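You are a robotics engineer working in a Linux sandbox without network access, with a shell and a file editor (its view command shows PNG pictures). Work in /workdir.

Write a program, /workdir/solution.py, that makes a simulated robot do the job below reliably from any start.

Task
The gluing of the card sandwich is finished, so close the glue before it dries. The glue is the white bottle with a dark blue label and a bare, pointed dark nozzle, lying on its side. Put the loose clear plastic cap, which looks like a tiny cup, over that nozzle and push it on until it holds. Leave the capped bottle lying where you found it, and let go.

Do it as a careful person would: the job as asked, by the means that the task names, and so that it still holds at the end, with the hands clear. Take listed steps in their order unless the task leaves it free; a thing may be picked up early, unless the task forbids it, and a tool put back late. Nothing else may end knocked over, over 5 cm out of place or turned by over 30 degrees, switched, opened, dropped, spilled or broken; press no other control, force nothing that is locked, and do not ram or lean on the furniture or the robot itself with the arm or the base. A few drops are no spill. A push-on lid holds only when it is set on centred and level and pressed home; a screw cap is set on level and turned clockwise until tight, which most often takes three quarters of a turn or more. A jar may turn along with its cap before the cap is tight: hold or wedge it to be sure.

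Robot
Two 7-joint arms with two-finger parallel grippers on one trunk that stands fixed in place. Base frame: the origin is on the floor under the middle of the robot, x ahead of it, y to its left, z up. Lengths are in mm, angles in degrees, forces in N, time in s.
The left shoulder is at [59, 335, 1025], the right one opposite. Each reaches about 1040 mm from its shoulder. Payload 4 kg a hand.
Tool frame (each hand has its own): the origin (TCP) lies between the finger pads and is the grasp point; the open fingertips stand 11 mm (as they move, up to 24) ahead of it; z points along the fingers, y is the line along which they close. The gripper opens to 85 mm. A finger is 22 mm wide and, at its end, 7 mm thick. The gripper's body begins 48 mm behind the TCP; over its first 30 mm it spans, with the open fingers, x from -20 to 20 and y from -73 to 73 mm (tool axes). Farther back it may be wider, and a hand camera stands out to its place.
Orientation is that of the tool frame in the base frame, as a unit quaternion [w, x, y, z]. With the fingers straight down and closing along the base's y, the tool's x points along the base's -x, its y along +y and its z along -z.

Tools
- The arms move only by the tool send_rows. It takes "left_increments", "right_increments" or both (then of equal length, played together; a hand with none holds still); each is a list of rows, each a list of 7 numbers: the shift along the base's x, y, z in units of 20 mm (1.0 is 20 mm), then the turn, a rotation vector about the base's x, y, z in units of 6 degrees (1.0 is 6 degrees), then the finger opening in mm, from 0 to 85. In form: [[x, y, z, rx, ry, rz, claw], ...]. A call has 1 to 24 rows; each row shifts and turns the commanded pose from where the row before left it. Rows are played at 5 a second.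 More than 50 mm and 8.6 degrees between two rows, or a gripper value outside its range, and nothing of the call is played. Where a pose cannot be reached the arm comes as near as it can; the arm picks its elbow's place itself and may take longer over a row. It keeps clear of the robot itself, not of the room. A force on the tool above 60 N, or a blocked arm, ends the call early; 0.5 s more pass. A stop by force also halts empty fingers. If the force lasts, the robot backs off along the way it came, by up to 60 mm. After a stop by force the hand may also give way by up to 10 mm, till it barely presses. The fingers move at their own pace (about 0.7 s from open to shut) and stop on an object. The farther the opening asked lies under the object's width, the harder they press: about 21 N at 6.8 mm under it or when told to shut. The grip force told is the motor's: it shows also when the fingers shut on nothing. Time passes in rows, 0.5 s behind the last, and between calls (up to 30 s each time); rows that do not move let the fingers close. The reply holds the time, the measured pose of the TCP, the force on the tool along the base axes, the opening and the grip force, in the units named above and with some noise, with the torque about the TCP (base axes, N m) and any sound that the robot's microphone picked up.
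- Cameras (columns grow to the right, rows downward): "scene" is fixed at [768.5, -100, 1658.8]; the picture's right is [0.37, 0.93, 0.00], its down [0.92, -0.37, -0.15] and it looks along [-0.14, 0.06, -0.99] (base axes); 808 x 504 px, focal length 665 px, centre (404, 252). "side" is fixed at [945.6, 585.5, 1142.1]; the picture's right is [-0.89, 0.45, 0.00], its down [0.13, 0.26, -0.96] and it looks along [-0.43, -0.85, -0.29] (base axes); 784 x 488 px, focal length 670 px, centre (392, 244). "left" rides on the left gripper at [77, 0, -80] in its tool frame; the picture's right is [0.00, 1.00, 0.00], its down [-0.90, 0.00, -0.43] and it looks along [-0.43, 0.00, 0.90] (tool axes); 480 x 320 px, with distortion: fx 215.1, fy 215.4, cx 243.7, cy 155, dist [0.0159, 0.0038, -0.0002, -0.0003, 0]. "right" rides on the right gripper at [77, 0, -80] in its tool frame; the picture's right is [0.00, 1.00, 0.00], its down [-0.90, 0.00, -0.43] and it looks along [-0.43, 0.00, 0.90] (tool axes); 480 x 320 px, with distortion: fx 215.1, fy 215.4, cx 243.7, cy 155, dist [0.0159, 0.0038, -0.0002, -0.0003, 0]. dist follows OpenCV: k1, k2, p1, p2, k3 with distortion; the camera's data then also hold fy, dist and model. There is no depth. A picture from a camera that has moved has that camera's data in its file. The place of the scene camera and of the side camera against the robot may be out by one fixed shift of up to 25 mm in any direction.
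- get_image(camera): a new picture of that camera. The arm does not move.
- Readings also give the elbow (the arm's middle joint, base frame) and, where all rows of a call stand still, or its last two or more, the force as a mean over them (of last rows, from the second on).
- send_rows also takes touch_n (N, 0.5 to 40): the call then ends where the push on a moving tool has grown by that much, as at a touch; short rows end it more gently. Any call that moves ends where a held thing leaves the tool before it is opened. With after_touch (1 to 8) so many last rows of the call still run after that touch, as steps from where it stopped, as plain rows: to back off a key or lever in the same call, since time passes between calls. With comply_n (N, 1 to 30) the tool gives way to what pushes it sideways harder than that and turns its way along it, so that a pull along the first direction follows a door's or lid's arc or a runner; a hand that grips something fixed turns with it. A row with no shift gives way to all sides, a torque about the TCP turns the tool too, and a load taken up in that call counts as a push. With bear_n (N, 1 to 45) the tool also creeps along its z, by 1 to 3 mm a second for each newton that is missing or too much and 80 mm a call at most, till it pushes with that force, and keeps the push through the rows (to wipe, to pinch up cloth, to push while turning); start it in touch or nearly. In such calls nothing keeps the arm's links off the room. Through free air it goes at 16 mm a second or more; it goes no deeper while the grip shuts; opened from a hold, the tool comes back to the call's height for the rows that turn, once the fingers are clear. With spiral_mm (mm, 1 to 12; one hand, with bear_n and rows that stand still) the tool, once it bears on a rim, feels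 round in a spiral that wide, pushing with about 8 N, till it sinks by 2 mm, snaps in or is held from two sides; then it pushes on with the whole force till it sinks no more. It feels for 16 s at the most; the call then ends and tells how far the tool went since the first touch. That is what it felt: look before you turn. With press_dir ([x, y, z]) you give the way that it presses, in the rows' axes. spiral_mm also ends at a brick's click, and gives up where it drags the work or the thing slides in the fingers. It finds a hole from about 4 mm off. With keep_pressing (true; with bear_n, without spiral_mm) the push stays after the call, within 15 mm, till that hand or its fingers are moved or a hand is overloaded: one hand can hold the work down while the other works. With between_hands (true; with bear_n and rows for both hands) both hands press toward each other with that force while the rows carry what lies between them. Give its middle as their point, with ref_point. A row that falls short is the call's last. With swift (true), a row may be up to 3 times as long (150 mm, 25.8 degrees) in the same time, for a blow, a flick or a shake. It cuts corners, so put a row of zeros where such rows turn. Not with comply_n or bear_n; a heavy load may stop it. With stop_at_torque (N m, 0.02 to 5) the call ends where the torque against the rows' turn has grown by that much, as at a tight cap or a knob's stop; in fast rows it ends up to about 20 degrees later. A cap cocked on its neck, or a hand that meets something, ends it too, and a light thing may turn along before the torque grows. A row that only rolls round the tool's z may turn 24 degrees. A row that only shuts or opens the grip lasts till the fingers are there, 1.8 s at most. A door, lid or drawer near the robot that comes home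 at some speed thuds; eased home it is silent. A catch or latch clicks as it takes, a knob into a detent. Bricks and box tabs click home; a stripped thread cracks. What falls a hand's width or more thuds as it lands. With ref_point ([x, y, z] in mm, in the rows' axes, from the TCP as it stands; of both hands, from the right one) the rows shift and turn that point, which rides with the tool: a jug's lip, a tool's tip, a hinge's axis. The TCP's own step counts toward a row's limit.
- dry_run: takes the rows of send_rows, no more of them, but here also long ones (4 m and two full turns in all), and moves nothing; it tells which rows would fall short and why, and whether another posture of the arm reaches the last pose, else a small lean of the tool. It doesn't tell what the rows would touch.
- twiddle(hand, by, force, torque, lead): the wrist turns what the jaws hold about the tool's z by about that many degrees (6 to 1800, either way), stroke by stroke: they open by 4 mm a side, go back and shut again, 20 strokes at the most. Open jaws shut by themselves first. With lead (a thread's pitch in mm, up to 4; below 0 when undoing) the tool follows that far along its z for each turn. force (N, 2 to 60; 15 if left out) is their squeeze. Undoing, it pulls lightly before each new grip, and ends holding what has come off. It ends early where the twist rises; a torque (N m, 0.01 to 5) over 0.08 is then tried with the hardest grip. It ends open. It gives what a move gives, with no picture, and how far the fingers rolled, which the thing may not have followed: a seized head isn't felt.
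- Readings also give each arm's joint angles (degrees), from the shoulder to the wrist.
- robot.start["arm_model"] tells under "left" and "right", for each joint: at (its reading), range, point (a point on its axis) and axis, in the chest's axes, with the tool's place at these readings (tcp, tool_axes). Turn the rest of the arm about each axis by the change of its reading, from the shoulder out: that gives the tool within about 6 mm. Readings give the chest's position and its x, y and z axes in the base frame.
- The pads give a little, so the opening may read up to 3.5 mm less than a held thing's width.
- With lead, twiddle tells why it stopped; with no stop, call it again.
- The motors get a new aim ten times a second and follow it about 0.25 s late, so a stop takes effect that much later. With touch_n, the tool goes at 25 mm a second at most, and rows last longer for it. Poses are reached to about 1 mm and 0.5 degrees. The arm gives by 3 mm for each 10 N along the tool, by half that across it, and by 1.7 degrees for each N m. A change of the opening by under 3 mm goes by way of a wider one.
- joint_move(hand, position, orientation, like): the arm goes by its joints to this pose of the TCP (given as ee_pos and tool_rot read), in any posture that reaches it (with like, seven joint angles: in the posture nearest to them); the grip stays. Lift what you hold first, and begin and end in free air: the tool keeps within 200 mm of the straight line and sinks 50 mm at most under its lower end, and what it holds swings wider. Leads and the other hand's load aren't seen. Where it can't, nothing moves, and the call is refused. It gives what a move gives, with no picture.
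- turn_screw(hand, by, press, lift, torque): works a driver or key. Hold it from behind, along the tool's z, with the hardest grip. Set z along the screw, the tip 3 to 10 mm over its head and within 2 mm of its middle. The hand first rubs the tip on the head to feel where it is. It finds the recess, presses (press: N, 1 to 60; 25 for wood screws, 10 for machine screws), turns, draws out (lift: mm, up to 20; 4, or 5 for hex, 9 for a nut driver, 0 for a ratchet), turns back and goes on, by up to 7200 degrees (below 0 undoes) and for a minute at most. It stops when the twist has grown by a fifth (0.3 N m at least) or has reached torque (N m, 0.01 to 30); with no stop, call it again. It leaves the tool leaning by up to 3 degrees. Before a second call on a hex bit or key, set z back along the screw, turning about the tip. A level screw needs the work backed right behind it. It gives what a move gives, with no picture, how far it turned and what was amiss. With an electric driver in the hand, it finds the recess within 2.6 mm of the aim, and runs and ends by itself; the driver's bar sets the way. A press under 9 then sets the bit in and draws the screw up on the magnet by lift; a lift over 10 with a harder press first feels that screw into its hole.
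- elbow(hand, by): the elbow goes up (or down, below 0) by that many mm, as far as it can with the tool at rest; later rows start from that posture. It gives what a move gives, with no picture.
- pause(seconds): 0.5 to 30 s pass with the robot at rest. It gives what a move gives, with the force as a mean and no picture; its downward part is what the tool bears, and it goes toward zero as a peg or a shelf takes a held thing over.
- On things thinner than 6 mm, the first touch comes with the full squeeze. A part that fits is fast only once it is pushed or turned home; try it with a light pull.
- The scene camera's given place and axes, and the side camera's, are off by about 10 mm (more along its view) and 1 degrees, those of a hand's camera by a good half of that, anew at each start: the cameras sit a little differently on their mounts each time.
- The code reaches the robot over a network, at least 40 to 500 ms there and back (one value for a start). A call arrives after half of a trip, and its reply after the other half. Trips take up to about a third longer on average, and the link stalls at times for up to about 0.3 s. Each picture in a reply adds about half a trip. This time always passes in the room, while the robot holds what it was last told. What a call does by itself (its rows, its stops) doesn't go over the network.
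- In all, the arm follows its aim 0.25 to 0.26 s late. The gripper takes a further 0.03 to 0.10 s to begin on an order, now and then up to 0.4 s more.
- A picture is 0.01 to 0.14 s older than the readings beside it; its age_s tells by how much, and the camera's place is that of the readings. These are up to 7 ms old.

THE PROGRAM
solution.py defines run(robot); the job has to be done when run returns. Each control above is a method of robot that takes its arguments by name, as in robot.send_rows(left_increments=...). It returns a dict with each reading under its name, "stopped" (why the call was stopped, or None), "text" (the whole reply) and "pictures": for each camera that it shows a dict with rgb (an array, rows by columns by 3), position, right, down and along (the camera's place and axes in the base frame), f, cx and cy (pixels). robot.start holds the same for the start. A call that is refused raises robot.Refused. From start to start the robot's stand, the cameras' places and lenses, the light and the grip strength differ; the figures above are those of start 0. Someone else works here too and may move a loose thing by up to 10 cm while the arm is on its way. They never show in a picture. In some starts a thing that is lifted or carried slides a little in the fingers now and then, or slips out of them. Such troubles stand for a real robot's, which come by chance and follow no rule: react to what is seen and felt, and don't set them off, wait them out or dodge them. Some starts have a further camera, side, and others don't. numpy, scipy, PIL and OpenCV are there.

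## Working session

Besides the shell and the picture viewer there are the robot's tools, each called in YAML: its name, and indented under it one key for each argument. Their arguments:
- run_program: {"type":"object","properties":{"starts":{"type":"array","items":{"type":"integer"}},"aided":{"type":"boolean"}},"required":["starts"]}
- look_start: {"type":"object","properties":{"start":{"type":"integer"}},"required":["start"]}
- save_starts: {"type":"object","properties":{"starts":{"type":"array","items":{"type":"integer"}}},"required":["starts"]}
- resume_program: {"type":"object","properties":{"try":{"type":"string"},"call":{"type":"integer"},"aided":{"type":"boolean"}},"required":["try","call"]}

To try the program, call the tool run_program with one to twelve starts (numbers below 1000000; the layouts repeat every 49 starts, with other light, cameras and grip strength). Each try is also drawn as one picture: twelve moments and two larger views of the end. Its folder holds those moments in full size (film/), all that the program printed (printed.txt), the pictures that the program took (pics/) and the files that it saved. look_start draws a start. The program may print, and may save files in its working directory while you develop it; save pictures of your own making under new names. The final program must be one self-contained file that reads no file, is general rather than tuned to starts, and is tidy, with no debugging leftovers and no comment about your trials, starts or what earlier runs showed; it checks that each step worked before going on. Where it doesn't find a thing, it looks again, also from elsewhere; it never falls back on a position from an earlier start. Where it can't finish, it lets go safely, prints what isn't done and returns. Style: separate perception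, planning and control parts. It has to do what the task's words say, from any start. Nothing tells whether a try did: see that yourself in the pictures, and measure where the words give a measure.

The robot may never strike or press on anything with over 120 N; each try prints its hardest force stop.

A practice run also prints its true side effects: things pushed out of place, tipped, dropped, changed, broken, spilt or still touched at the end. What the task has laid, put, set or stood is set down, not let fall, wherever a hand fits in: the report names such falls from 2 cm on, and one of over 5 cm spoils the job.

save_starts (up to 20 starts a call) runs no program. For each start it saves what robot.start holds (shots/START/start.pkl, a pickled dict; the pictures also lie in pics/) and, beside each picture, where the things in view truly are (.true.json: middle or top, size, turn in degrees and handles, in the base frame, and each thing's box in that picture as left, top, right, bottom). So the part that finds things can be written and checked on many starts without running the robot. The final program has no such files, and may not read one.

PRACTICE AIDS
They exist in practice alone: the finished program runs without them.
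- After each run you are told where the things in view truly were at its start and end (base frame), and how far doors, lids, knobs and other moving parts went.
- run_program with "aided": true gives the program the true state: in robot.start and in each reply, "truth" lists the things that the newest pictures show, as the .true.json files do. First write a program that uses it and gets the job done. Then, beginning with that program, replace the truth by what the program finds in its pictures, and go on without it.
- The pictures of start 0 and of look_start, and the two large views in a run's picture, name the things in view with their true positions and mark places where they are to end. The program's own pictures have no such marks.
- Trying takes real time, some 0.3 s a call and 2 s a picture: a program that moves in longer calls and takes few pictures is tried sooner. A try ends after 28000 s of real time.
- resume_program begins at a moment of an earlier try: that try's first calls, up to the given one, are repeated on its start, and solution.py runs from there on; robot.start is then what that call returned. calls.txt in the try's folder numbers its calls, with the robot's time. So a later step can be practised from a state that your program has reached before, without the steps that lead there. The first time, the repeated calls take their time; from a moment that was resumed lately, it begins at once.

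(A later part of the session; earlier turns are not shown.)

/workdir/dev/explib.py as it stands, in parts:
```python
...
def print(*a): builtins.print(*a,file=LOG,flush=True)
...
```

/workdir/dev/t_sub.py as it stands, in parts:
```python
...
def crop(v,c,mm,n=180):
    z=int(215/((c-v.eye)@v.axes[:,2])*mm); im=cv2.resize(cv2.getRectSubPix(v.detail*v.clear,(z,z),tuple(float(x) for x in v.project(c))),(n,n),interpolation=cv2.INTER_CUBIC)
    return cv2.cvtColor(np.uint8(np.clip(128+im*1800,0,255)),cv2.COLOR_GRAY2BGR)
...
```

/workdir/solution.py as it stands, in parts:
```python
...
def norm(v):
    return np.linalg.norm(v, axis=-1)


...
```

run_program:
  starts: [49,50,51,52,53,54,55,56,57,58,59,60]

```text
start 49: the program ran to its end; ended at 154 s after 80 calls; force stops 0; side effects: none; picture: runs/042_start49/film.png
truly, at the start (base frame, mm): glue bottle middle [791.0, -213.0, 779.0], turned 155.0 degrees; clear glue cap middle [820.0, 100.0, 779.0], turned -90.0 degrees
truly, at the end (base frame, mm): glue bottle middle [798.0, -216.0, 780.0], turned 157.0 degrees; clear glue cap middle [777.0, -265.0, 781.0], turned 157.0 degrees
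truly, parts that move: inner tile bottom flap turns from 180 (shut) to 0 (open) degrees: 12.1 at the start, 12.1 to 12.1 on the way, 12.1 at the end; inner tile right flap turns from 180 (shut) to 0 (open) degrees: 28.1 at the start, 28.1 to 28.1 on the way, 28.1 at the end; outer tile bottom flap turns from 180 (shut) to 0 (open) degrees: 10.1 at the start, 10.1 to 10.1 on the way, 10.1 at the end; inner tile left flap turns from 180 (shut) to 0 (open) degrees: 16.1 at the start, 16.1 to 16.1 on the way, 16.1 at the end; outer tile right flap turns from 180 (shut) to 0 (open) degrees: 14.1 at the start, 14.1 to 14.1 on the way, 14.1 at the end; outer tile left flap turns from 180 (shut) to 0 (open) degrees: 9.1 at the start, 9.1 to 9.1 on the way, 9.1 at the end; inner tile top flap turns from 180 (shut) to 0 (open) degrees: 34.1 at the start, 34.1 to 34.1 on the way, 34.1 at the end
Done: the glue is closed and lies where it was found.

start 50: the program ran to its end; ended at 196 s after 89 calls; force stops 0; side effects: none; picture: runs/042_start50/film.png
truly, at the start (base frame, mm): glue bottle middle [741.0, -213.0, 779.0], turned 155.0 degrees; clear glue cap middle [770.0, 100.0, 779.0], turned -90.0 degrees
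truly, at the end (base frame, mm): glue bottle middle [737.0, -211.0, 780.0], turned 155.0 degrees; clear glue cap middle [714.0, -260.0, 781.0], turned 155.0 degrees
truly, parts that move: inner tile bottom flap turns from 180 (shut) to 0 (open) degrees: 12.1 at the start, 12.1 to 12.1 on the way, 12.1 at the end; inner tile right flap turns from 180 (shut) to 0 (open) degrees: 28.1 at the start, 28.1 to 28.1 on the way, 28.1 at the end; outer tile bottom flap turns from 180 (shut) to 0 (open) degrees: 10.1 at the start, 10.1 to 10.1 on the way, 10.1 at the end; inner tile left flap turns from 180 (shut) to 0 (open) degrees: 16.1 at the start, 16.1 to 16.1 on the way, 16.1 at the end; outer tile right flap turns from 180 (shut) to 0 (open) degrees: 14.1 at the start, 14.1 to 14.1 on the way, 14.1 at the end; outer tile left flap turns from 180 (shut) to 0 (open) degrees: 9.1 at the start, 9.1 to 9.1 on the way, 9.1 at the end; inner tile top flap turns from 180 (shut) to 0 (open) degrees: 34.1 at the start, 34.1 to 34.1 on the way, 34.1 at the end
Done: the glue is closed and lies where it was found.

start 51: the program ran to its end; ended at 206 s after 110 calls; force stops 0; side effects: none; picture: runs/042_start51/film.png
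truly, at the start (base frame, mm): glue bottle middle [791.0, -113.0, 779.0], turned 155.0 degrees; clear glue cap middle [820.0, 200.0, 779.0], turned -90.0 degrees
truly, at the end (base frame, mm): glue bottle middle [797.0, -116.0, 780.0], turned 156.0 degrees; clear glue cap middle [775.0, -165.0, 781.0], turned 156.0 degrees
truly, parts that move: inner tile bottom flap turns from 180 (shut) to 0 (open) degrees: 12.1 at the start, 12.1 to 12.1 on the way, 12.1 at the end; inner tile right flap turns from 180 (shut) to 0 (open) degrees: 28.1 at the start, 28.1 to 28.1 on the way, 28.1 at the end; outer tile bottom flap turns from 180 (shut) to 0 (open) degrees: 10.1 at the start, 10.1 to 10.1 on the way, 10.1 at the end; inner tile left flap turns from 180 (shut) to 0 (open) degrees: 16.1 at the start, 16.1 to 16.1 on the way, 16.1 at the end; outer tile right flap turns from 180 (shut) to 0 (open) degrees: 14.1 at the start, 14.1 to 14.1 on the way, 14.1 at the end; inner tile top flap turns from 180 (shut) to 0 (open) degrees: 34.1 at the start, 34.1 to 34.1 on the way, 34.1 at the end
Done: the glue is closed and lies where it was found.

start 52: the program ran to its end; ended at 163 s after 94 calls; force stops 0; side effects: none; picture: runs/042_start52/film.png
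truly, at the start (base frame, mm): glue bottle middle [841.0, -163.0, 779.0], turned 155.0 degrees
truly, at the end (base frame, mm): glue bottle middle [848.0, -165.0, 780.0], turned 155.0 degrees; clear glue cap middle [825.0, -213.0, 781.0], turned 155.0 degrees
truly, parts that move: inner tile bottom flap turns from 180 (shut) to 0 (open) degrees: 12.1 at the start, 12.1 to 12.1 on the way, 12.1 at the end; inner tile right flap turns from 180 (shut) to 0 (open) degrees: 28.1 at the start, 28.1 to 28.1 on the way, 28.1 at the end; outer tile bottom flap turns from 180 (shut) to 0 (open) degrees: 10.1 at the start, 10.1 to 10.1 on the way, 10.1 at the end; inner tile left flap turns from 180 (shut) to 0 (open) degrees: 16.1 at the start, 16.1 to 16.1 on the way, 16.1 at the end; outer tile right flap turns from 180 (shut) to 0 (open) degrees: 14.1 at the start, 14.1 to 14.1 on the way, 14.1 at the end; outer tile left flap turns from 180 (shut) to 0 (open) degrees: 9.1 at the start, 9.1 to 9.1 on the way, 9.1 at the end; inner tile top flap turns from 180 (shut) to 0 (open) degrees: 34.1 at the start, 34.1 to 34.1 on the way, 34.1 at the end
Done: the glue is closed and lies where it was found.

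start 53: the program ran to its end; ended at 165 s after 91 calls; force stops 0; side effects: none; picture: runs/042_start53/film.png
truly, at the start (base frame, mm): glue bottle middle [741.0, -163.0, 779.0], turned 155.0 degrees; clear glue cap middle [770.0, 150.0, 779.0], turned -90.0 degrees
truly, at the end (base frame, mm): glue bottle middle [743.0, -162.0, 780.0], turned 155.0 degrees; clear glue cap middle [721.0, -210.0, 781.0], turned 155.0 degrees
truly, parts that move: inner tile bottom flap turns from 180 (shut) to 0 (open) degrees: 12.1 at the start, 12.1 to 12.1 on the way, 12.1 at the end; inner tile right flap turns from 180 (shut) to 0 (open) degrees: 28.1 at the start, 28.1 to 28.1 on the way, 28.1 at the end; outer tile bottom flap turns from 180 (shut) to 0 (open) degrees: 10.1 at the start, 10.1 to 10.1 on the way, 10.1 at the end; inner tile left flap turns from 180 (shut) to 0 (open) degrees: 16.1 at the start, 16.1 to 16.1 on the way, 16.1 at the end; outer tile right flap turns from 180 (shut) to 0 (open) degrees: 14.1 at the start, 14.1 to 14.1 on the way, 14.1 at the end; outer tile left flap turns from 180 (shut) to 0 (open) degrees: 9.1 at the start, 9.1 to 9.1 on the way, 9.1 at the end; inner tile top flap turns from 180 (shut) to 0 (open) degrees: 34.1 at the start, 34.1 to 34.1 on the way, 34.1 at the end
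Done: the glue is closed and lies where it was found.

start 54: the program ran to its end; ended at 160 s after 88 calls; force stops 0; side effects: none; picture: runs/042_start54/film.png
truly, at the start (base frame, mm): glue bottle middle [791.0, -163.0, 779.0], turned 155.0 degrees; clear glue cap middle [820.0, 150.0, 779.0], turned -90.0 degrees
truly, at the end (base frame, mm): glue bottle middle [792.0, -162.0, 780.0], turned 156.0 degrees; clear glue cap middle [770.0, -210.0, 781.0], turned 156.0 degrees
truly, parts that move: inner tile bottom flap turns from 180 (shut) to 0 (open) degrees: 12.1 at the start, 12.1 to 12.1 on the way, 12.1 at the end; inner tile right flap turns from 180 (shut) to 0 (open) degrees: 28.1 at the start, 28.1 to 28.1 on the way, 28.1 at the end; outer tile bottom flap turns from 180 (shut) to 0 (open) degrees: 10.1 at the start, 10.1 to 10.1 on the way, 10.1 at the end; inner tile left flap turns from 180 (shut) to 0 (open) degrees: 16.1 at the start, 16.1 to 16.1 on the way, 16.1 at the end; outer tile right flap turns from 180 (shut) to 0 (open) degrees: 14.1 at the start, 14.1 to 14.1 on the way, 14.1 at the end; outer tile left flap turns from 180 (shut) to 0 (open) degrees: 9.1 at the start, 9.1 to 9.1 on the way, 9.1 at the end; inner tile top flap turns from 180 (shut) to 0 (open) degrees: 34.1 at the start, 34.1 to 34.1 on the way, 34.1 at the end
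Done: the glue is closed and lies where it was found.

start 55: the program ran to its end; ended at 165 s after 84 calls; force stops 0; side effects: none; picture: runs/042_start55/film.png
truly, at the start (base frame, mm): glue bottle middle [791.0, -213.0, 779.0], turned 155.0 degrees; clear glue cap middle [820.0, 100.0, 779.0], turned -90.0 degrees
truly, at the end (base frame, mm): glue bottle middle [792.0, -213.0, 780.0], turned 155.0 degrees; clear glue cap middle [770.0, -261.0, 781.0], turned 155.0 degrees
truly, parts that move: inner tile bottom flap turns from 180 (shut) to 0 (open) degrees: 12.1 at the start, 12.1 to 12.1 on the way, 12.1 at the end; inner tile right flap turns from 180 (shut) to 0 (open) degrees: 28.1 at the start, 28.1 to 28.1 on the way, 28.1 at the end; outer tile bottom flap turns from 180 (shut) to 0 (open) degrees: 10.1 at the start, 10.1 to 10.1 on the way, 10.1 at the end; inner tile left flap turns from 180 (shut) to 0 (open) degrees: 16.1 at the start, 16.1 to 16.1 on the way, 16.1 at the end; outer tile right flap turns from 180 (shut) to 0 (open) degrees: 14.1 at the start, 14.1 to 14.1 on the way, 14.1 at the end; outer tile left flap turns from 180 (shut) to 0 (open) degrees: 9.1 at the start, 9.1 to 9.1 on the way, 9.1 at the end; inner tile top flap turns from 180 (shut) to 0 (open) degrees: 34.1 at the start, 34.1 to 34.1 on the way, 34.1 at the end
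Done: the glue is closed and lies where it was found.

start 56: the program ran to its end; ended at 183 s after 97 calls; force stops 0; side effects: none; picture: runs/042_start56/film.png
truly, at the start (base frame, mm): glue bottle middle [741.0, -213.0, 779.0], turned 155.0 degrees; clear glue cap middle [770.0, 100.0, 779.0], turned -90.0 degrees
truly, at the end (base frame, mm): glue bottle middle [749.0, -214.0, 780.0], turned 156.0 degrees; clear glue cap middle [727.0, -263.0, 781.0], turned 156.0 degrees
truly, parts that move: inner tile bottom flap turns from 180 (shut) to 0 (open) degrees: 12.1 at the start, 12.1 to 12.1 on the way, 12.1 at the end; inner tile right flap turns from 180 (shut) to 0 (open) degrees: 28.1 at the start, 28.1 to 28.1 on the way, 28.1 at the end; outer tile bottom flap turns from 180 (shut) to 0 (open) degrees: 10.1 at the start, 10.1 to 10.1 on the way, 10.1 at the end; inner tile left flap turns from 180 (shut) to 0 (open) degrees: 16.1 at the start, 16.1 to 16.1 on the way, 16.1 at the end; outer tile right flap turns from 180 (shut) to 0 (open) degrees: 14.1 at the start, 14.1 to 14.1 on the way, 14.1 at the end; outer tile left flap turns from 180 (shut) to 0 (open) degrees: 9.1 at the start, 9.1 to 9.1 on the way, 9.1 at the end; inner tile top flap turns from 180 (shut) to 0 (open) degrees: 34.1 at the start, 34.1 to 34.1 on the way, 34.1 at the end
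Done: the glue is closed and lies where it was found.

start 57: the program ran to its end; ended at 180 s after 107 calls; force stops 0; side effects: none; picture: runs/042_start57/film.png
truly, at the start (base frame, mm): glue bottle middle [791.0, -113.0, 779.0], turned 155.0 degrees; clear glue cap middle [820.0, 200.0, 779.0], turned -90.0 degrees
truly, at the end (base frame, mm): glue bottle middle [786.0, -115.0, 780.0], turned 155.0 degrees; clear glue cap middle [764.0, -163.0, 781.0], turned 155.0 degrees
truly, parts that move: inner tile bottom flap turns from 180 (shut) to 0 (open) degrees: 12.1 at the start, 12.1 to 12.1 on the way, 12.1 at the end; inner tile right flap turns from 180 (shut) to 0 (open) degrees: 28.1 at the start, 28.1 to 28.1 on the way, 28.1 at the end; outer tile bottom flap turns from 180 (shut) to 0 (open) degrees: 10.1 at the start, 10.1 to 10.1 on the way, 10.1 at the end; inner tile left flap turns from 180 (shut) to 0 (open) degrees: 16.1 at the start, 16.1 to 16.1 on the way, 16.1 at the end; outer tile right flap turns from 180 (shut) to 0 (open) degrees: 14.1 at the start, 14.1 to 14.1 on the way, 14.1 at the end; inner tile top flap turns from 180 (shut) to 0 (open) degrees: 34.1 at the start, 34.1 to 34.1 on the way, 34.1 at the end; outer tile left flap turns from 180 (shut) to 0 (open) degrees: 9.1 at the start, 9.1 to 9.1 on the way, 9.1 at the end; outer tile top flap turns from 180 (shut) to 0 (open) degrees: 30.1 at the start, 30.1 to 30.1 on the way, 30.1 at the end
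Done: the glue is closed and lies where it was found.

start 58: the program ran to its end; ended at 233 s after 136 calls; force stops 0; side effects: none; picture: runs/042_start58/film.png
truly, at the start (base frame, mm): glue bottle middle [841.0, -163.0, 779.0], turned 155.0 degrees; clear glue cap middle [870.0, 150.0, 779.0], turned -90.0 degrees
truly, at the end (base frame, mm): glue bottle middle [849.0, -166.0, 780.0], turned 156.0 degrees; clear glue cap middle [827.0, -214.0, 781.0], turned 156.0 degrees
truly, parts that move: inner tile bottom flap turns from 180 (shut) to 0 (open) degrees: 12.1 at the start, 12.1 to 12.1 on the way, 12.1 at the end; inner tile right flap turns from 180 (shut) to 0 (open) degrees: 28.1 at the start, 28.1 to 28.1 on the way, 28.1 at the end; outer tile bottom flap turns from 180 (shut) to 0 (open) degrees: 10.1 at the start, 10.1 to 10.1 on the way, 10.1 at the end; inner tile left flap turns from 180 (shut) to 0 (open) degrees: 16.1 at the start, 16.1 to 16.1 on the way, 16.1 at the end; outer tile right flap turns from 180 (shut) to 0 (open) degrees: 14.1 at the start, 14.1 to 14.1 on the way, 14.1 at the end; outer tile left flap turns from 180 (shut) to 0 (open) degrees: 9.1 at the start, 9.1 to 9.1 on the way, 9.1 at the end; inner tile top flap turns from 180 (shut) to 0 (open) degrees: 34.1 at the start, 34.1 to 34.1 on the way, 34.1 at the end
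Trouble: the bottle is not between the fingers.
Done: the glue is closed and lies where it was found.

start 59: the program ran to its end; ended at 180 s after 98 calls; force stops 0; side effects: none; picture: runs/042_start59/film.png
truly, at the start (base frame, mm): glue bottle middle [741.0, -163.0, 779.0], turned 155.0 degrees; clear glue cap middle [770.0, 150.0, 779.0], turned -90.0 degrees
truly, at the end (base frame, mm): glue bottle middle [750.0, -167.0, 780.0], turned 156.0 degrees; clear glue cap middle [728.0, -216.0, 781.0], turned 156.0 degrees
truly, parts that move: inner tile bottom flap turns from 180 (shut) to 0 (open) degrees: 12.1 at the start, 12.1 to 12.1 on the way, 12.1 at the end; inner tile right flap turns from 180 (shut) to 0 (open) degrees: 28.1 at the start, 28.1 to 28.1 on the way, 28.1 at the end; outer tile bottom flap turns from 180 (shut) to 0 (open) degrees: 10.1 at the start, 10.1 to 10.1 on the way, 10.1 at the end; inner tile left flap turns from 180 (shut) to 0 (open) degrees: 16.1 at the start, 16.1 to 16.1 on the way, 16.1 at the end; outer tile right flap turns from 180 (shut) to 0 (open) degrees: 14.1 at the start, 14.1 to 14.1 on the way, 14.1 at the end; outer tile left flap turns from 180 (shut) to 0 (open) degrees: 9.1 at the start, 9.1 to 9.1 on the way, 9.1 at the end; inner tile top flap turns from 180 (shut) to 0 (open) degrees: 34.1 at the start, 34.1 to 34.1 on the way, 34.1 at the end
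Done: the glue is closed and lies where it was found.

start 60: the program ran to its end; ended at 155 s after 93 calls; force stops 0; side effects: none; picture: runs/042_start60/film.png
truly, at the start (base frame, mm): glue bottle middle [791.0, -163.0, 779.0], turned 155.0 degrees; clear glue cap middle [820.0, 150.0, 779.0], turned -90.0 degrees
truly, at the end (base frame, mm): glue bottle middle [790.0, -162.0, 780.0], turned 156.0 degrees; clear glue cap middle [768.0, -210.0, 781.0], turned 156.0 degrees
truly, parts that move: inner tile bottom flap turns from 180 (shut) to 0 (open) degrees: 12.1 at the start, 12.1 to 12.1 on the way, 12.1 at the end; inner tile right flap turns from 180 (shut) to 0 (open) degrees: 28.1 at the start, 28.1 to 28.1 on the way, 28.1 at the end; outer tile bottom flap turns from 180 (shut) to 0 (open) degrees: 10.1 at the start, 10.1 to 10.1 on the way, 10.1 at the end; inner tile left flap turns from 180 (shut) to 0 (open) degrees: 16.1 at the start, 16.1 to 16.1 on the way, 16.1 at the end; outer tile right flap turns from 180 (shut) to 0 (open) degrees: 14.1 at the start, 14.1 to 14.1 on the way, 14.1 at the end; outer tile left flap turns from 180 (shut) to 0 (open) degrees: 9.1 at the start, 9.1 to 9.1 on the way, 9.1 at the end; inner tile top flap turns from 180 (shut) to 0 (open) degrees: 34.1 at the start, 34.1 to 34.1 on the way, 34.1 at the end
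Done: the glue is closed and lies where it was found.
```

```bash
cd /workdir && python - <<'E'
import numpy as np
R={49:((791,-213),(798,-216),(777,-265)),50:((741,-213),(737,-211),(714,-260)),51:((791,-113),(797,-116),(775,-165)),52:((841,-163),(848,-165),(825,-213)),53:((741,-163),(743,-162),(721,-210)),54:((791,-163),(792,-162),(770,-210)),55:((791,-213),(792,-213),(770,-261)),56:((741,-213),(749,-214),(727,-263)),57:((791,-113),(786,-115),(764,-163)),58:((841,-163),(849,-166),(827,-214)),59:((741,-163),(750,-167),(728,-216)),60:((791,-163),(790,-162),(768,-210))}
for s,(a,b,c) in R.items():
    a,b,c=map(np.array,(a,b,c)); print(s,'bottle off %.1f'%np.linalg.norm(a-b),'cap-bottle %.1f'%np.linalg.norm(b-c))
E
ls runs/042_start58 runs/042_start58/film; cat runs/042_start58/printed.txt; cmp solution.py v/solution_042.py && echo same
```

```text
49 bottle off 7.6 cap-bottle 53.3
50 bottle off 4.5 cap-bottle 54.1
51 bottle off 6.7 cap-bottle 53.7
52 bottle off 7.3 cap-bottle 53.2
53 bottle off 2.2 cap-bottle 52.8
54 bottle off 1.4 cap-bottle 52.8
55 bottle off 1.0 cap-bottle 52.8
56 bottle off 8.1 cap-bottle 53.7
57 bottle off 5.4 cap-bottle 52.8
58 bottle off 8.5 cap-bottle 52.8
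59 bottle off 9.8 cap-bottle 53.7
60 bottle off 1.4 cap-bottle 52.8
runs/042_start58:
calls.txt
film
film.png
pics
printed.txt
solution.py

runs/042_start58/film:
00_0s.png
01_15s.png
02_58s.png
03_70s.png
04_82s.png
05_96s.png
06_124s.png
07_141s.png
08_161s.png
09_179s.png
10_215s.png
11_233s.png
Trouble: the bottle is not between the fingers.
Done: the glue is closed and lies where it was found.
same
```

View /workdir/runs/042_start58/film.png

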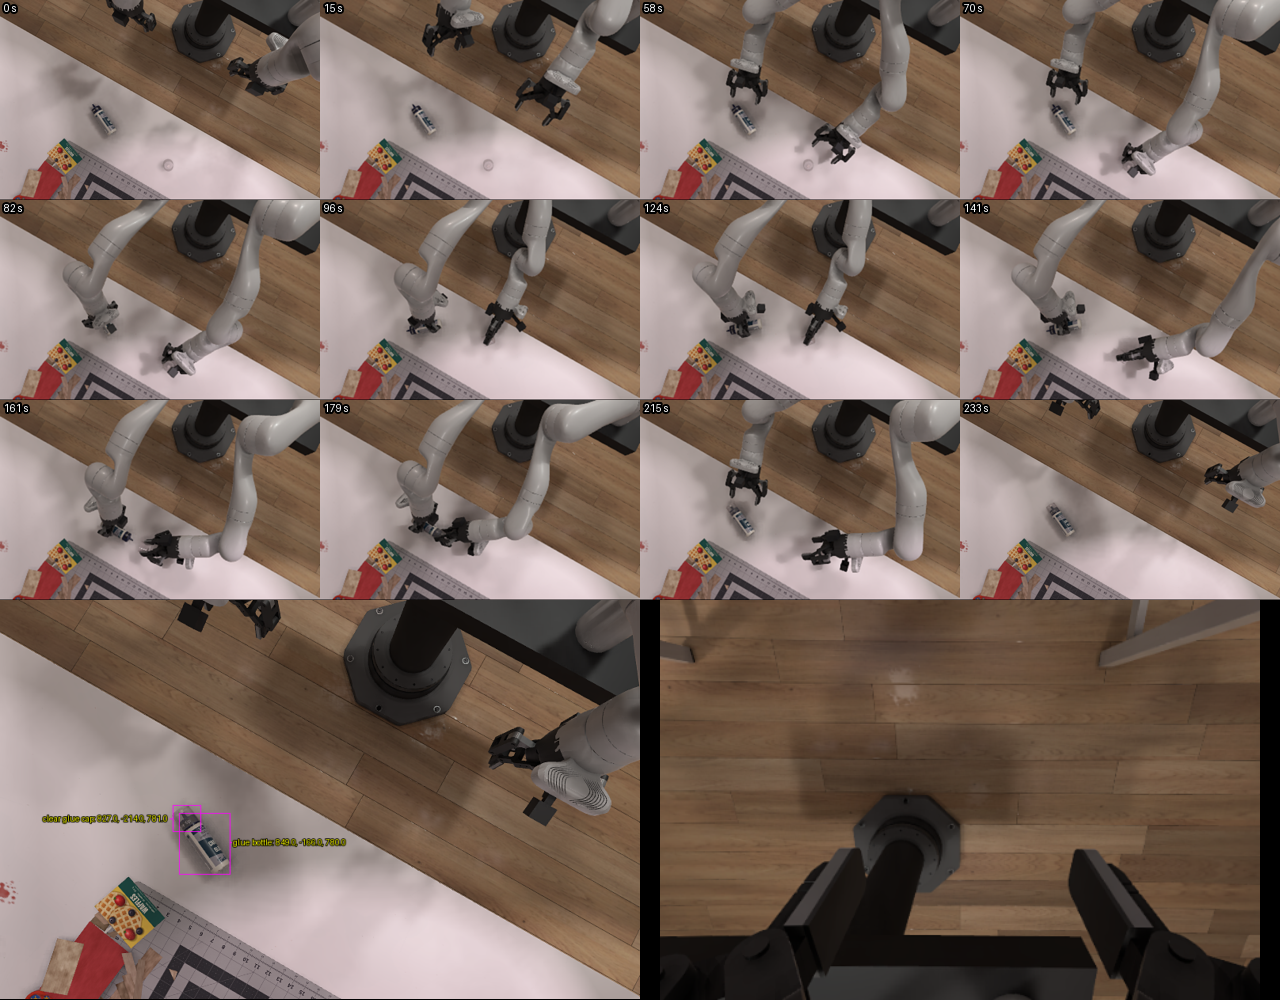

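```bash
cd /workdir && sed -n '1,3p' runs/042_start50/calls.txt | cut -c1-300; tail -22 runs/042_start50/calls.txt | cut -c1-220; for s in 49 50 51 52 53 54 55 56 57 58 59 60; do echo -n "$s snap:"; grep -ci snap runs/042_start$s/calls.txt; done
```

```text
1 0.3 s dry_run
2 0.7 s dry_run
3 6.5 s send_rows
68 155.6 s send_rows
69 158.3 s send_rows
70 160.3 s send_rows
71 160.7 s get_image
72 162.2 s dry_run
73 162.6 s dry_run
74 163.0 s dry_run
75 163.5 s dry_run
76 169.2 s send_rows
77 172.3 s send_rows
78 175.2 s send_rows
79 176.5 s send_rows
80 178.4 s send_rows
81 180.5 s send_rows
82 182.4 s send_rows
83 182.9 s dry_run
84 186.0 s send_rows
85 186.4 s get_image
86 188.3 s dry_run
87 192.2 s send_rows
88 192.7 s dry_run
89 196.2 s send_rows
49 snap:0
50 snap:0
51 snap:0
52 snap:0
53 snap:0
54 snap:0
55 snap:0
56 snap:0
57 snap:0
58 snap:0
59 snap:0
60 snap:0
```

run_program:
  starts: [61,62,63,64,65,66,67,68,69,70,71,72]

```text
start 61: the program ran to its end; ended at 150 s after 80 calls; force stops 0; side effects: none; picture: runs/043_start61/film.png
truly, at the start (base frame, mm): glue bottle middle [791.0, -213.0, 779.0], turned 155.0 degrees; clear glue cap middle [820.0, 100.0, 779.0], turned -90.0 degrees
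truly, at the end (base frame, mm): glue bottle middle [802.0, -216.0, 780.0], turned 156.0 degrees; clear glue cap middle [781.0, -265.0, 781.0], turned 156.0 degrees
truly, parts that move: inner tile bottom flap turns from 180 (shut) to 0 (open) degrees: 12.1 at the start, 12.1 to 12.1 on the way, 12.1 at the end; inner tile right flap turns from 180 (shut) to 0 (open) degrees: 28.1 at the start, 28.1 to 28.1 on the way, 28.1 at the end; outer tile bottom flap turns from 180 (shut) to 0 (open) degrees: 10.1 at the start, 10.1 to 10.1 on the way, 10.1 at the end; inner tile left flap turns from 180 (shut) to 0 (open) degrees: 16.1 at the start, 16.1 to 16.1 on the way, 16.1 at the end; outer tile right flap turns from 180 (shut) to 0 (open) degrees: 14.1 at the start, 14.1 to 14.1 on the way, 14.1 at the end; outer tile left flap turns from 180 (shut) to 0 (open) degrees: 9.1 at the start, 9.1 to 9.1 on the way, 9.1 at the end; inner tile top flap turns from 180 (shut) to 0 (open) degrees: 34.1 at the start, 34.1 to 34.1 on the way, 34.1 at the end
Done: the glue is closed and lies where it was found.

start 62: the program ran to its end; ended at 191 s after 78 calls; force stops 0; side effects: none; picture: runs/043_start62/film.png
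truly, at the start (base frame, mm): glue bottle middle [741.0, -213.0, 779.0], turned 155.0 degrees; clear glue cap middle [770.0, 100.0, 779.0], turned -90.0 degrees
truly, at the end (base frame, mm): glue bottle middle [740.0, -213.0, 780.0], turned 155.0 degrees; clear glue cap middle [717.0, -262.0, 781.0], turned 155.0 degrees
truly, parts that move: inner tile bottom flap turns from 180 (shut) to 0 (open) degrees: 12.1 at the start, 12.1 to 12.1 on the way, 12.1 at the end; inner tile right flap turns from 180 (shut) to 0 (open) degrees: 28.1 at the start, 28.1 to 28.1 on the way, 28.1 at the end; outer tile bottom flap turns from 180 (shut) to 0 (open) degrees: 10.1 at the start, 10.1 to 10.1 on the way, 10.1 at the end; inner tile left flap turns from 180 (shut) to 0 (open) degrees: 16.1 at the start, 16.1 to 16.1 on the way, 16.1 at the end; outer tile right flap turns from 180 (shut) to 0 (open) degrees: 14.1 at the start, 14.1 to 14.1 on the way, 14.1 at the end; outer tile left flap turns from 180 (shut) to 0 (open) degrees: 9.1 at the start, 9.1 to 9.1 on the way, 9.1 at the end; inner tile top flap turns from 180 (shut) to 0 (open) degrees: 34.1 at the start, 34.1 to 34.1 on the way, 34.1 at the end
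Done: the glue is closed and lies where it was found.

start 63: the program ran to its end; ended at 173 s after 97 calls; force stops 0; side effects: none; picture: runs/043_start63/film.png
truly, at the start (base frame, mm): glue bottle middle [791.0, -113.0, 779.0], turned 155.0 degrees; clear glue cap middle [820.0, 200.0, 779.0], turned -90.0 degrees
truly, at the end (base frame, mm): glue bottle middle [791.0, -111.0, 780.0], turned 155.0 degrees; clear glue cap middle [769.0, -159.0, 781.0], turned 155.0 degrees
truly, parts that move: inner tile bottom flap turns from 180 (shut) to 0 (open) degrees: 12.1 at the start, 12.1 to 12.1 on the way, 12.1 at the end; inner tile left flap turns from 180 (shut) to 0 (open) degrees: 16.1 at the start, 16.1 to 16.1 on the way, 16.1 at the end; inner tile right flap turns from 180 (shut) to 0 (open) degrees: 28.1 at the start, 28.1 to 28.1 on the way, 28.1 at the end; outer tile bottom flap turns from 180 (shut) to 0 (open) degrees: 10.1 at the start, 10.1 to 10.1 on the way, 10.1 at the end; inner tile top flap turns from 180 (shut) to 0 (open) degrees: 34.1 at the start, 34.1 to 34.1 on the way, 34.1 at the end; outer tile right flap turns from 180 (shut) to 0 (open) degrees: 14.1 at the start, 14.1 to 14.1 on the way, 14.1 at the end; outer tile left flap turns from 180 (shut) to 0 (open) degrees: 9.1 at the start, 9.1 to 9.1 on the way, 9.1 at the end
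Done: the glue is closed and lies where it was found.

start 64: the program ran to its end; ended at 415 s after 216 calls; force stops 0; side effects: none; picture: runs/043_start64/film.png
truly, at the start (base frame, mm): glue bottle middle [841.0, -163.0, 779.0], turned 155.0 degrees
truly, at the end (base frame, mm): glue bottle middle [844.0, -165.0, 780.0], turned -24.0 degrees; clear glue cap middle [823.0, -213.0, 781.0], turned 156.0 degrees
truly, parts that move: inner tile bottom flap turns from 180 (shut) to 0 (open) degrees: 12.1 at the start, 12.1 to 12.1 on the way, 12.1 at the end; inner tile right flap turns from 180 (shut) to 0 (open) degrees: 28.1 at the start, 28.1 to 28.1 on the way, 28.1 at the end; outer tile bottom flap turns from 180 (shut) to 0 (open) degrees: 10.1 at the start, 10.1 to 10.1 on the way, 10.1 at the end; inner tile left flap turns from 180 (shut) to 0 (open) degrees: 16.1 at the start, 16.1 to 16.1 on the way, 16.1 at the end; outer tile right flap turns from 180 (shut) to 0 (open) degrees: 14.1 at the start, 14.1 to 14.1 on the way, 14.1 at the end; outer tile left flap turns from 180 (shut) to 0 (open) degrees: 9.1 at the start, 9.1 to 9.1 on the way, 9.1 at the end; inner tile top flap turns from 180 (shut) to 0 (open) degrees: 34.1 at the start, 34.1 to 34.1 on the way, 34.1 at the end
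Trouble: the bottle is not between the fingers.
Trouble: the cap is not between the fingers.
Trouble: the bottle is not between the fingers.
Done: the glue is closed and lies where it was found.

start 65: the program ran to its end; ended at 164 s after 97 calls; force stops 0; side effects: none; picture: runs/043_start65/film.png
truly, at the start (base frame, mm): glue bottle middle [741.0, -163.0, 779.0], turned 155.0 degrees; clear glue cap middle [770.0, 150.0, 779.0], turned -90.0 degrees
truly, at the end (base frame, mm): glue bottle middle [742.0, -163.0, 780.0], turned 156.0 degrees; clear glue cap middle [720.0, -211.0, 781.0], turned 156.0 degrees
truly, parts that move: inner tile bottom flap turns from 180 (shut) to 0 (open) degrees: 12.1 at the start, 12.1 to 12.1 on the way, 12.1 at the end; inner tile right flap turns from 180 (shut) to 0 (open) degrees: 28.1 at the start, 28.1 to 28.1 on the way, 28.1 at the end; outer tile bottom flap turns from 180 (shut) to 0 (open) degrees: 10.1 at the start, 10.1 to 10.1 on the way, 10.1 at the end; inner tile left flap turns from 180 (shut) to 0 (open) degrees: 16.1 at the start, 16.1 to 16.1 on the way, 16.1 at the end; outer tile right flap turns from 180 (shut) to 0 (open) degrees: 14.1 at the start, 14.1 to 14.1 on the way, 14.1 at the end; outer tile left flap turns from 180 (shut) to 0 (open) degrees: 9.1 at the start, 9.1 to 9.1 on the way, 9.1 at the end; inner tile top flap turns from 180 (shut) to 0 (open) degrees: 34.1 at the start, 34.1 to 34.1 on the way, 34.1 at the end
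Done: the glue is closed and lies where it was found.

start 66: the program ran to its end; ended at 162 s after 94 calls; force stops 0; side effects: none; picture: runs/043_start66/film.png
truly, at the start (base frame, mm): glue bottle middle [791.0, -163.0, 779.0], turned 155.0 degrees; clear glue cap middle [820.0, 150.0, 779.0], turned -90.0 degrees
truly, at the end (base frame, mm): glue bottle middle [790.0, -161.0, 780.0], turned 156.0 degrees; clear glue cap middle [768.0, -210.0, 781.0], turned 155.0 degrees
truly, parts that move: inner tile bottom flap turns from 180 (shut) to 0 (open) degrees: 12.1 at the start, 12.1 to 12.1 on the way, 12.1 at the end; inner tile right flap turns from 180 (shut) to 0 (open) degrees: 28.1 at the start, 28.1 to 28.1 on the way, 28.1 at the end; outer tile bottom flap turns from 180 (shut) to 0 (open) degrees: 10.1 at the start, 10.1 to 10.1 on the way, 10.1 at the end; inner tile left flap turns from 180 (shut) to 0 (open) degrees: 16.1 at the start, 16.1 to 16.1 on the way, 16.1 at the end; outer tile right flap turns from 180 (shut) to 0 (open) degrees: 14.1 at the start, 14.1 to 14.1 on the way, 14.1 at the end; outer tile left flap turns from 180 (shut) to 0 (open) degrees: 9.1 at the start, 9.1 to 9.1 on the way, 9.1 at the end; inner tile top flap turns from 180 (shut) to 0 (open) degrees: 34.1 at the start, 34.1 to 34.1 on the way, 34.1 at the end
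Done: the glue is closed and lies where it was found.

start 67: the program ran to its end; ended at 168 s after 80 calls; force stops 0; side effects: none; picture: runs/043_start67/film.png
truly, at the start (base frame, mm): glue bottle middle [791.0, -213.0, 779.0], turned 155.0 degrees; clear glue cap middle [820.0, 100.0, 779.0], turned -90.0 degrees
truly, at the end (base frame, mm): glue bottle middle [793.0, -215.0, 780.0], turned 156.0 degrees; clear glue cap middle [771.0, -264.0, 781.0], turned 156.0 degrees
truly, parts that move: inner tile bottom flap turns from 180 (shut) to 0 (open) degrees: 12.1 at the start, 12.1 to 12.1 on the way, 12.1 at the end; inner tile right flap turns from 180 (shut) to 0 (open) degrees: 28.1 at the start, 28.1 to 28.1 on the way, 28.1 at the end; outer tile bottom flap turns from 180 (shut) to 0 (open) degrees: 10.1 at the start, 10.1 to 10.1 on the way, 10.1 at the end; inner tile left flap turns from 180 (shut) to 0 (open) degrees: 16.1 at the start, 16.1 to 16.1 on the way, 16.1 at the end; outer tile right flap turns from 180 (shut) to 0 (open) degrees: 14.1 at the start, 14.1 to 14.1 on the way, 14.1 at the end; outer tile left flap turns from 180 (shut) to 0 (open) degrees: 9.1 at the start, 9.1 to 9.1 on the way, 9.1 at the end; inner tile top flap turns from 180 (shut) to 0 (open) degrees: 34.1 at the start, 34.1 to 34.1 on the way, 34.1 at the end
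Done: the glue is closed and lies where it was found.

start 68: the program ran to its end; ended at 194 s after 108 calls; force stops 0; side effects: none; picture: runs/043_start68/film.png
truly, at the start (base frame, mm): glue bottle middle [741.0, -213.0, 779.0], turned 155.0 degrees; clear glue cap middle [770.0, 100.0, 779.0], turned -90.0 degrees
truly, at the end (base frame, mm): glue bottle middle [739.0, -212.0, 780.0], turned 155.0 degrees; clear glue cap middle [716.0, -260.0, 781.0], turned 155.0 degrees
truly, parts that move: inner tile bottom flap turns from 180 (shut) to 0 (open) degrees: 12.1 at the start, 12.1 to 12.1 on the way, 12.1 at the end; inner tile right flap turns from 180 (shut) to 0 (open) degrees: 28.1 at the start, 28.1 to 28.1 on the way, 28.1 at the end; outer tile bottom flap turns from 180 (shut) to 0 (open) degrees: 10.1 at the start, 10.1 to 10.1 on the way, 10.1 at the end; inner tile left flap turns from 180 (shut) to 0 (open) degrees: 16.1 at the start, 16.1 to 16.1 on the way, 16.1 at the end; outer tile right flap turns from 180 (shut) to 0 (open) degrees: 14.1 at the start, 14.1 to 14.1 on the way, 14.1 at the end; outer tile left flap turns from 180 (shut) to 0 (open) degrees: 9.1 at the start, 9.1 to 9.1 on the way, 9.1 at the end; inner tile top flap turns from 180 (shut) to 0 (open) degrees: 34.1 at the start, 34.1 to 34.1 on the way, 34.1 at the end
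Done: the glue is closed and lies where it was found.

start 69: the program ran to its end; ended at 167 s after 95 calls; force stops 0; side effects: none; picture: runs/043_start69/film.png
truly, at the start (base frame, mm): glue bottle middle [791.0, -113.0, 779.0], turned 155.0 degrees
truly, at the end (base frame, mm): glue bottle middle [797.0, -112.0, 780.0], turned 158.0 degrees; clear glue cap middle [777.0, -162.0, 781.0], turned 158.0 degrees
truly, parts that move: inner tile bottom flap turns from 180 (shut) to 0 (open) degrees: 12.1 at the start, 12.1 to 12.1 on the way, 12.1 at the end; inner tile right flap turns from 180 (shut) to 0 (open) degrees: 28.1 at the start, 28.1 to 28.1 on the way, 28.1 at the end; outer tile bottom flap turns from 180 (shut) to 0 (open) degrees: 10.1 at the start, 10.1 to 10.1 on the way, 10.1 at the end; inner tile left flap turns from 180 (shut) to 0 (open) degrees: 16.1 at the start, 16.1 to 16.1 on the way, 16.1 at the end; outer tile right flap turns from 180 (shut) to 0 (open) degrees: 14.1 at the start, 14.1 to 14.1 on the way, 14.1 at the end; inner tile top flap turns from 180 (shut) to 0 (open) degrees: 34.1 at the start, 34.1 to 34.1 on the way, 34.1 at the end; outer tile left flap turns from 180 (shut) to 0 (open) degrees: 9.1 at the start, 9.1 to 9.1 on the way, 9.1 at the end
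Done: the glue is closed and lies where it was found.

start 70: the program ran to its end; ended at 181 s after 91 calls; force stops 0; side effects: none; picture: runs/043_start70/film.png
truly, at the start (base frame, mm): glue bottle middle [841.0, -163.0, 779.0], turned 155.0 degrees; clear glue cap middle [870.0, 150.0, 779.0], turned -90.0 degrees
truly, at the end (base frame, mm): glue bottle middle [842.0, -162.0, 780.0], turned -23.0 degrees; clear glue cap middle [821.0, -211.0, 781.0], turned 157.0 degrees
truly, parts that move: inner tile bottom flap turns from 180 (shut) to 0 (open) degrees: 12.1 at the start, 12.1 to 12.1 on the way, 12.1 at the end; inner tile right flap turns from 180 (shut) to 0 (open) degrees: 28.1 at the start, 28.1 to 28.1 on the way, 28.1 at the end; outer tile bottom flap turns from 180 (shut) to 0 (open) degrees: 10.1 at the start, 10.1 to 10.1 on the way, 10.1 at the end; inner tile left flap turns from 180 (shut) to 0 (open) degrees: 16.1 at the start, 16.1 to 16.1 on the way, 16.1 at the end; outer tile right flap turns from 180 (shut) to 0 (open) degrees: 14.1 at the start, 14.1 to 14.1 on the way, 14.1 at the end; outer tile left flap turns from 180 (shut) to 0 (open) degrees: 9.1 at the start, 9.1 to 9.1 on the way, 9.1 at the end; inner tile top flap turns from 180 (shut) to 0 (open) degrees: 34.1 at the start, 34.1 to 34.1 on the way, 34.1 at the end
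Done: the glue is closed and lies where it was found.

start 71: the program ran to its end; ended at 195 s after 83 calls; force stops 0; side effects: none; picture: runs/043_start71/film.png
truly, at the start (base frame, mm): glue bottle middle [741.0, -163.0, 779.0], turned 155.0 degrees
truly, at the end (base frame, mm): glue bottle middle [747.0, -162.0, 780.0], turned 160.0 degrees; clear glue cap middle [729.0, -212.0, 781.0], turned 160.0 degrees
truly, parts that move: inner tile bottom flap turns from 180 (shut) to 0 (open) degrees: 12.1 at the start, 12.1 to 12.1 on the way, 12.1 at the end; inner tile right flap turns from 180 (shut) to 0 (open) degrees: 28.1 at the start, 28.1 to 28.1 on the way, 28.1 at the end; outer tile bottom flap turns from 180 (shut) to 0 (open) degrees: 10.1 at the start, 10.1 to 10.1 on the way, 10.1 at the end; inner tile left flap turns from 180 (shut) to 0 (open) degrees: 16.1 at the start, 16.1 to 16.1 on the way, 16.1 at the end; outer tile right flap turns from 180 (shut) to 0 (open) degrees: 14.1 at the start, 14.1 to 14.1 on the way, 14.1 at the end; outer tile left flap turns from 180 (shut) to 0 (open) degrees: 9.1 at the start, 9.1 to 9.1 on the way, 9.1 at the end; inner tile top flap turns from 180 (shut) to 0 (open) degrees: 34.1 at the start, 34.1 to 34.1 on the way, 34.1 at the end
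Done: the glue is closed and lies where it was found.

start 72: the program ran to its end; ended at 198 s after 94 calls; force stops 0; side effects: none; picture: runs/043_start72/film.png
truly, at the start (base frame, mm): glue bottle middle [791.0, -163.0, 779.0], turned 155.0 degrees; clear glue cap middle [820.0, 150.0, 779.0], turned -90.0 degrees
truly, at the end (base frame, mm): glue bottle middle [787.0, -164.0, 780.0], turned -20.0 degrees; clear glue cap middle [768.0, -213.0, 781.0], turned 158.0 degrees
truly, parts that move: inner tile bottom flap turns from 180 (shut) to 0 (open) degrees: 12.1 at the start, 12.1 to 12.1 on the way, 12.1 at the end; inner tile right flap turns from 180 (shut) to 0 (open) degrees: 28.1 at the start, 28.1 to 28.1 on the way, 28.1 at the end; outer tile bottom flap turns from 180 (shut) to 0 (open) degrees: 10.1 at the start, 10.1 to 10.1 on the way, 10.1 at the end; inner tile left flap turns from 180 (shut) to 0 (open) degrees: 16.1 at the start, 16.1 to 16.1 on the way, 16.1 at the end; outer tile right flap turns from 180 (shut) to 0 (open) degrees: 14.1 at the start, 14.1 to 14.1 on the way, 14.1 at the end; inner tile top flap turns from 180 (shut) to 0 (open) degrees: 34.1 at the start, 34.1 to 34.1 on the way, 34.1 at the end
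Done: the glue is closed and lies where it was found.
```

```bash
cd /workdir && python - <<'E'
import numpy as np, glob
from PIL import Image, ImageDraw
R={61:((791,-213),(802,-216),(781,-265)),62:((741,-213),(740,-213),(717,-262)),63:((791,-113),(791,-111),(769,-159)),64:((841,-163),(844,-165),(823,-213)),65:((741,-163),(742,-163),(720,-211)),66:((791,-163),(790,-161),(768,-210)),67:((791,-213),(793,-215),(771,-264)),68:((741,-213),(739,-212),(716,-260)),69:((791,-113),(797,-112),(777,-162)),70:((841,-163),(842,-162),(821,-211)),71:((741,-163),(747,-162),(729,-212)),72:((791,-163),(787,-164),(768,-213))}
for s,(a,b,c) in R.items():
    a,b,c=map(np.array,(a,b,c)); d=c-b
    print(s,'bottle off %.1f'%np.linalg.norm(a-b),'cap-bottle %.1f'%np.linalg.norm(d),'nozzle heading %.0f (start -115)'%np.degrees(np.arctan2(d[1],d[0])))
M=Image.new('RGB',(480*3,320*2))
for i,(r,s) in enumerate([('043',64),('043',70),('043',72),('043',62),('042',50),('043',61)]):
    f=sorted(glob.glob(f'runs/{r}_start{s}/pics/*right*.png'))[-1]
    im=Image.open(f).convert('RGB').crop((120,70,360,230)).resize((480,320),Image.LANCZOS); ImageDraw.Draw(im).text((5,5),f'start {s}',fill=(255,0,0))
    M.paste(im,(480*(i%3),320*(i//3)))
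M.save('v/ends_043.png')
E
cmp solution.py runs/043_start72/solution.py && echo "solution.py is the file that was run"
```

```text
61 bottle off 11.4 cap-bottle 53.3 nozzle heading -113 (start -115)
62 bottle off 1.0 cap-bottle 54.1 nozzle heading -115 (start -115)
63 bottle off 2.0 cap-bottle 52.8 nozzle heading -115 (start -115)
64 bottle off 3.6 cap-bottle 52.4 nozzle heading -114 (start -115)
65 bottle off 1.0 cap-bottle 52.8 nozzle heading -115 (start -115)
66 bottle off 2.2 cap-bottle 53.7 nozzle heading -114 (start -115)
67 bottle off 2.8 cap-bottle 53.7 nozzle heading -114 (start -115)
68 bottle off 2.2 cap-bottle 53.2 nozzle heading -116 (start -115)
69 bottle off 6.1 cap-bottle 53.9 nozzle heading -112 (start -115)
70 bottle off 1.4 cap-bottle 53.3 nozzle heading -113 (start -115)
71 bottle off 6.1 cap-bottle 53.1 nozzle heading -110 (start -115)
72 bottle off 4.1 cap-bottle 52.6 nozzle heading -111 (start -115)
solution.py is the file that was run
```

View /workdir/v/ends_043.png

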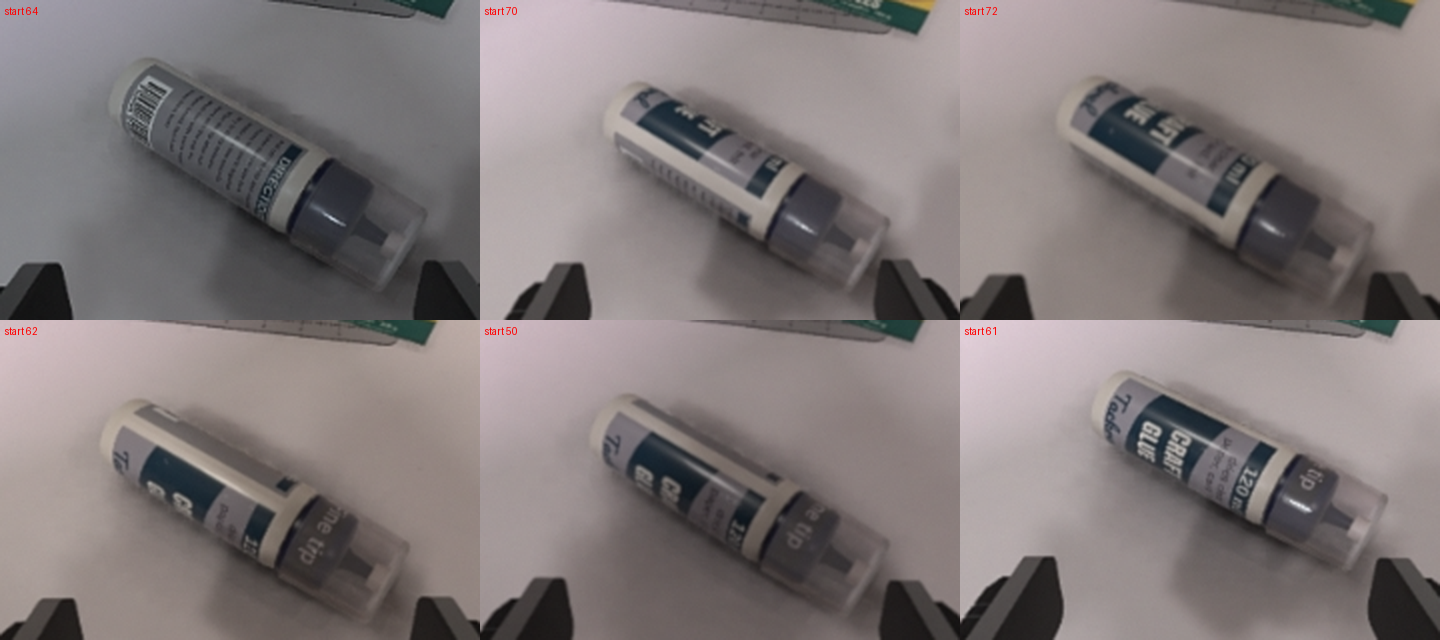

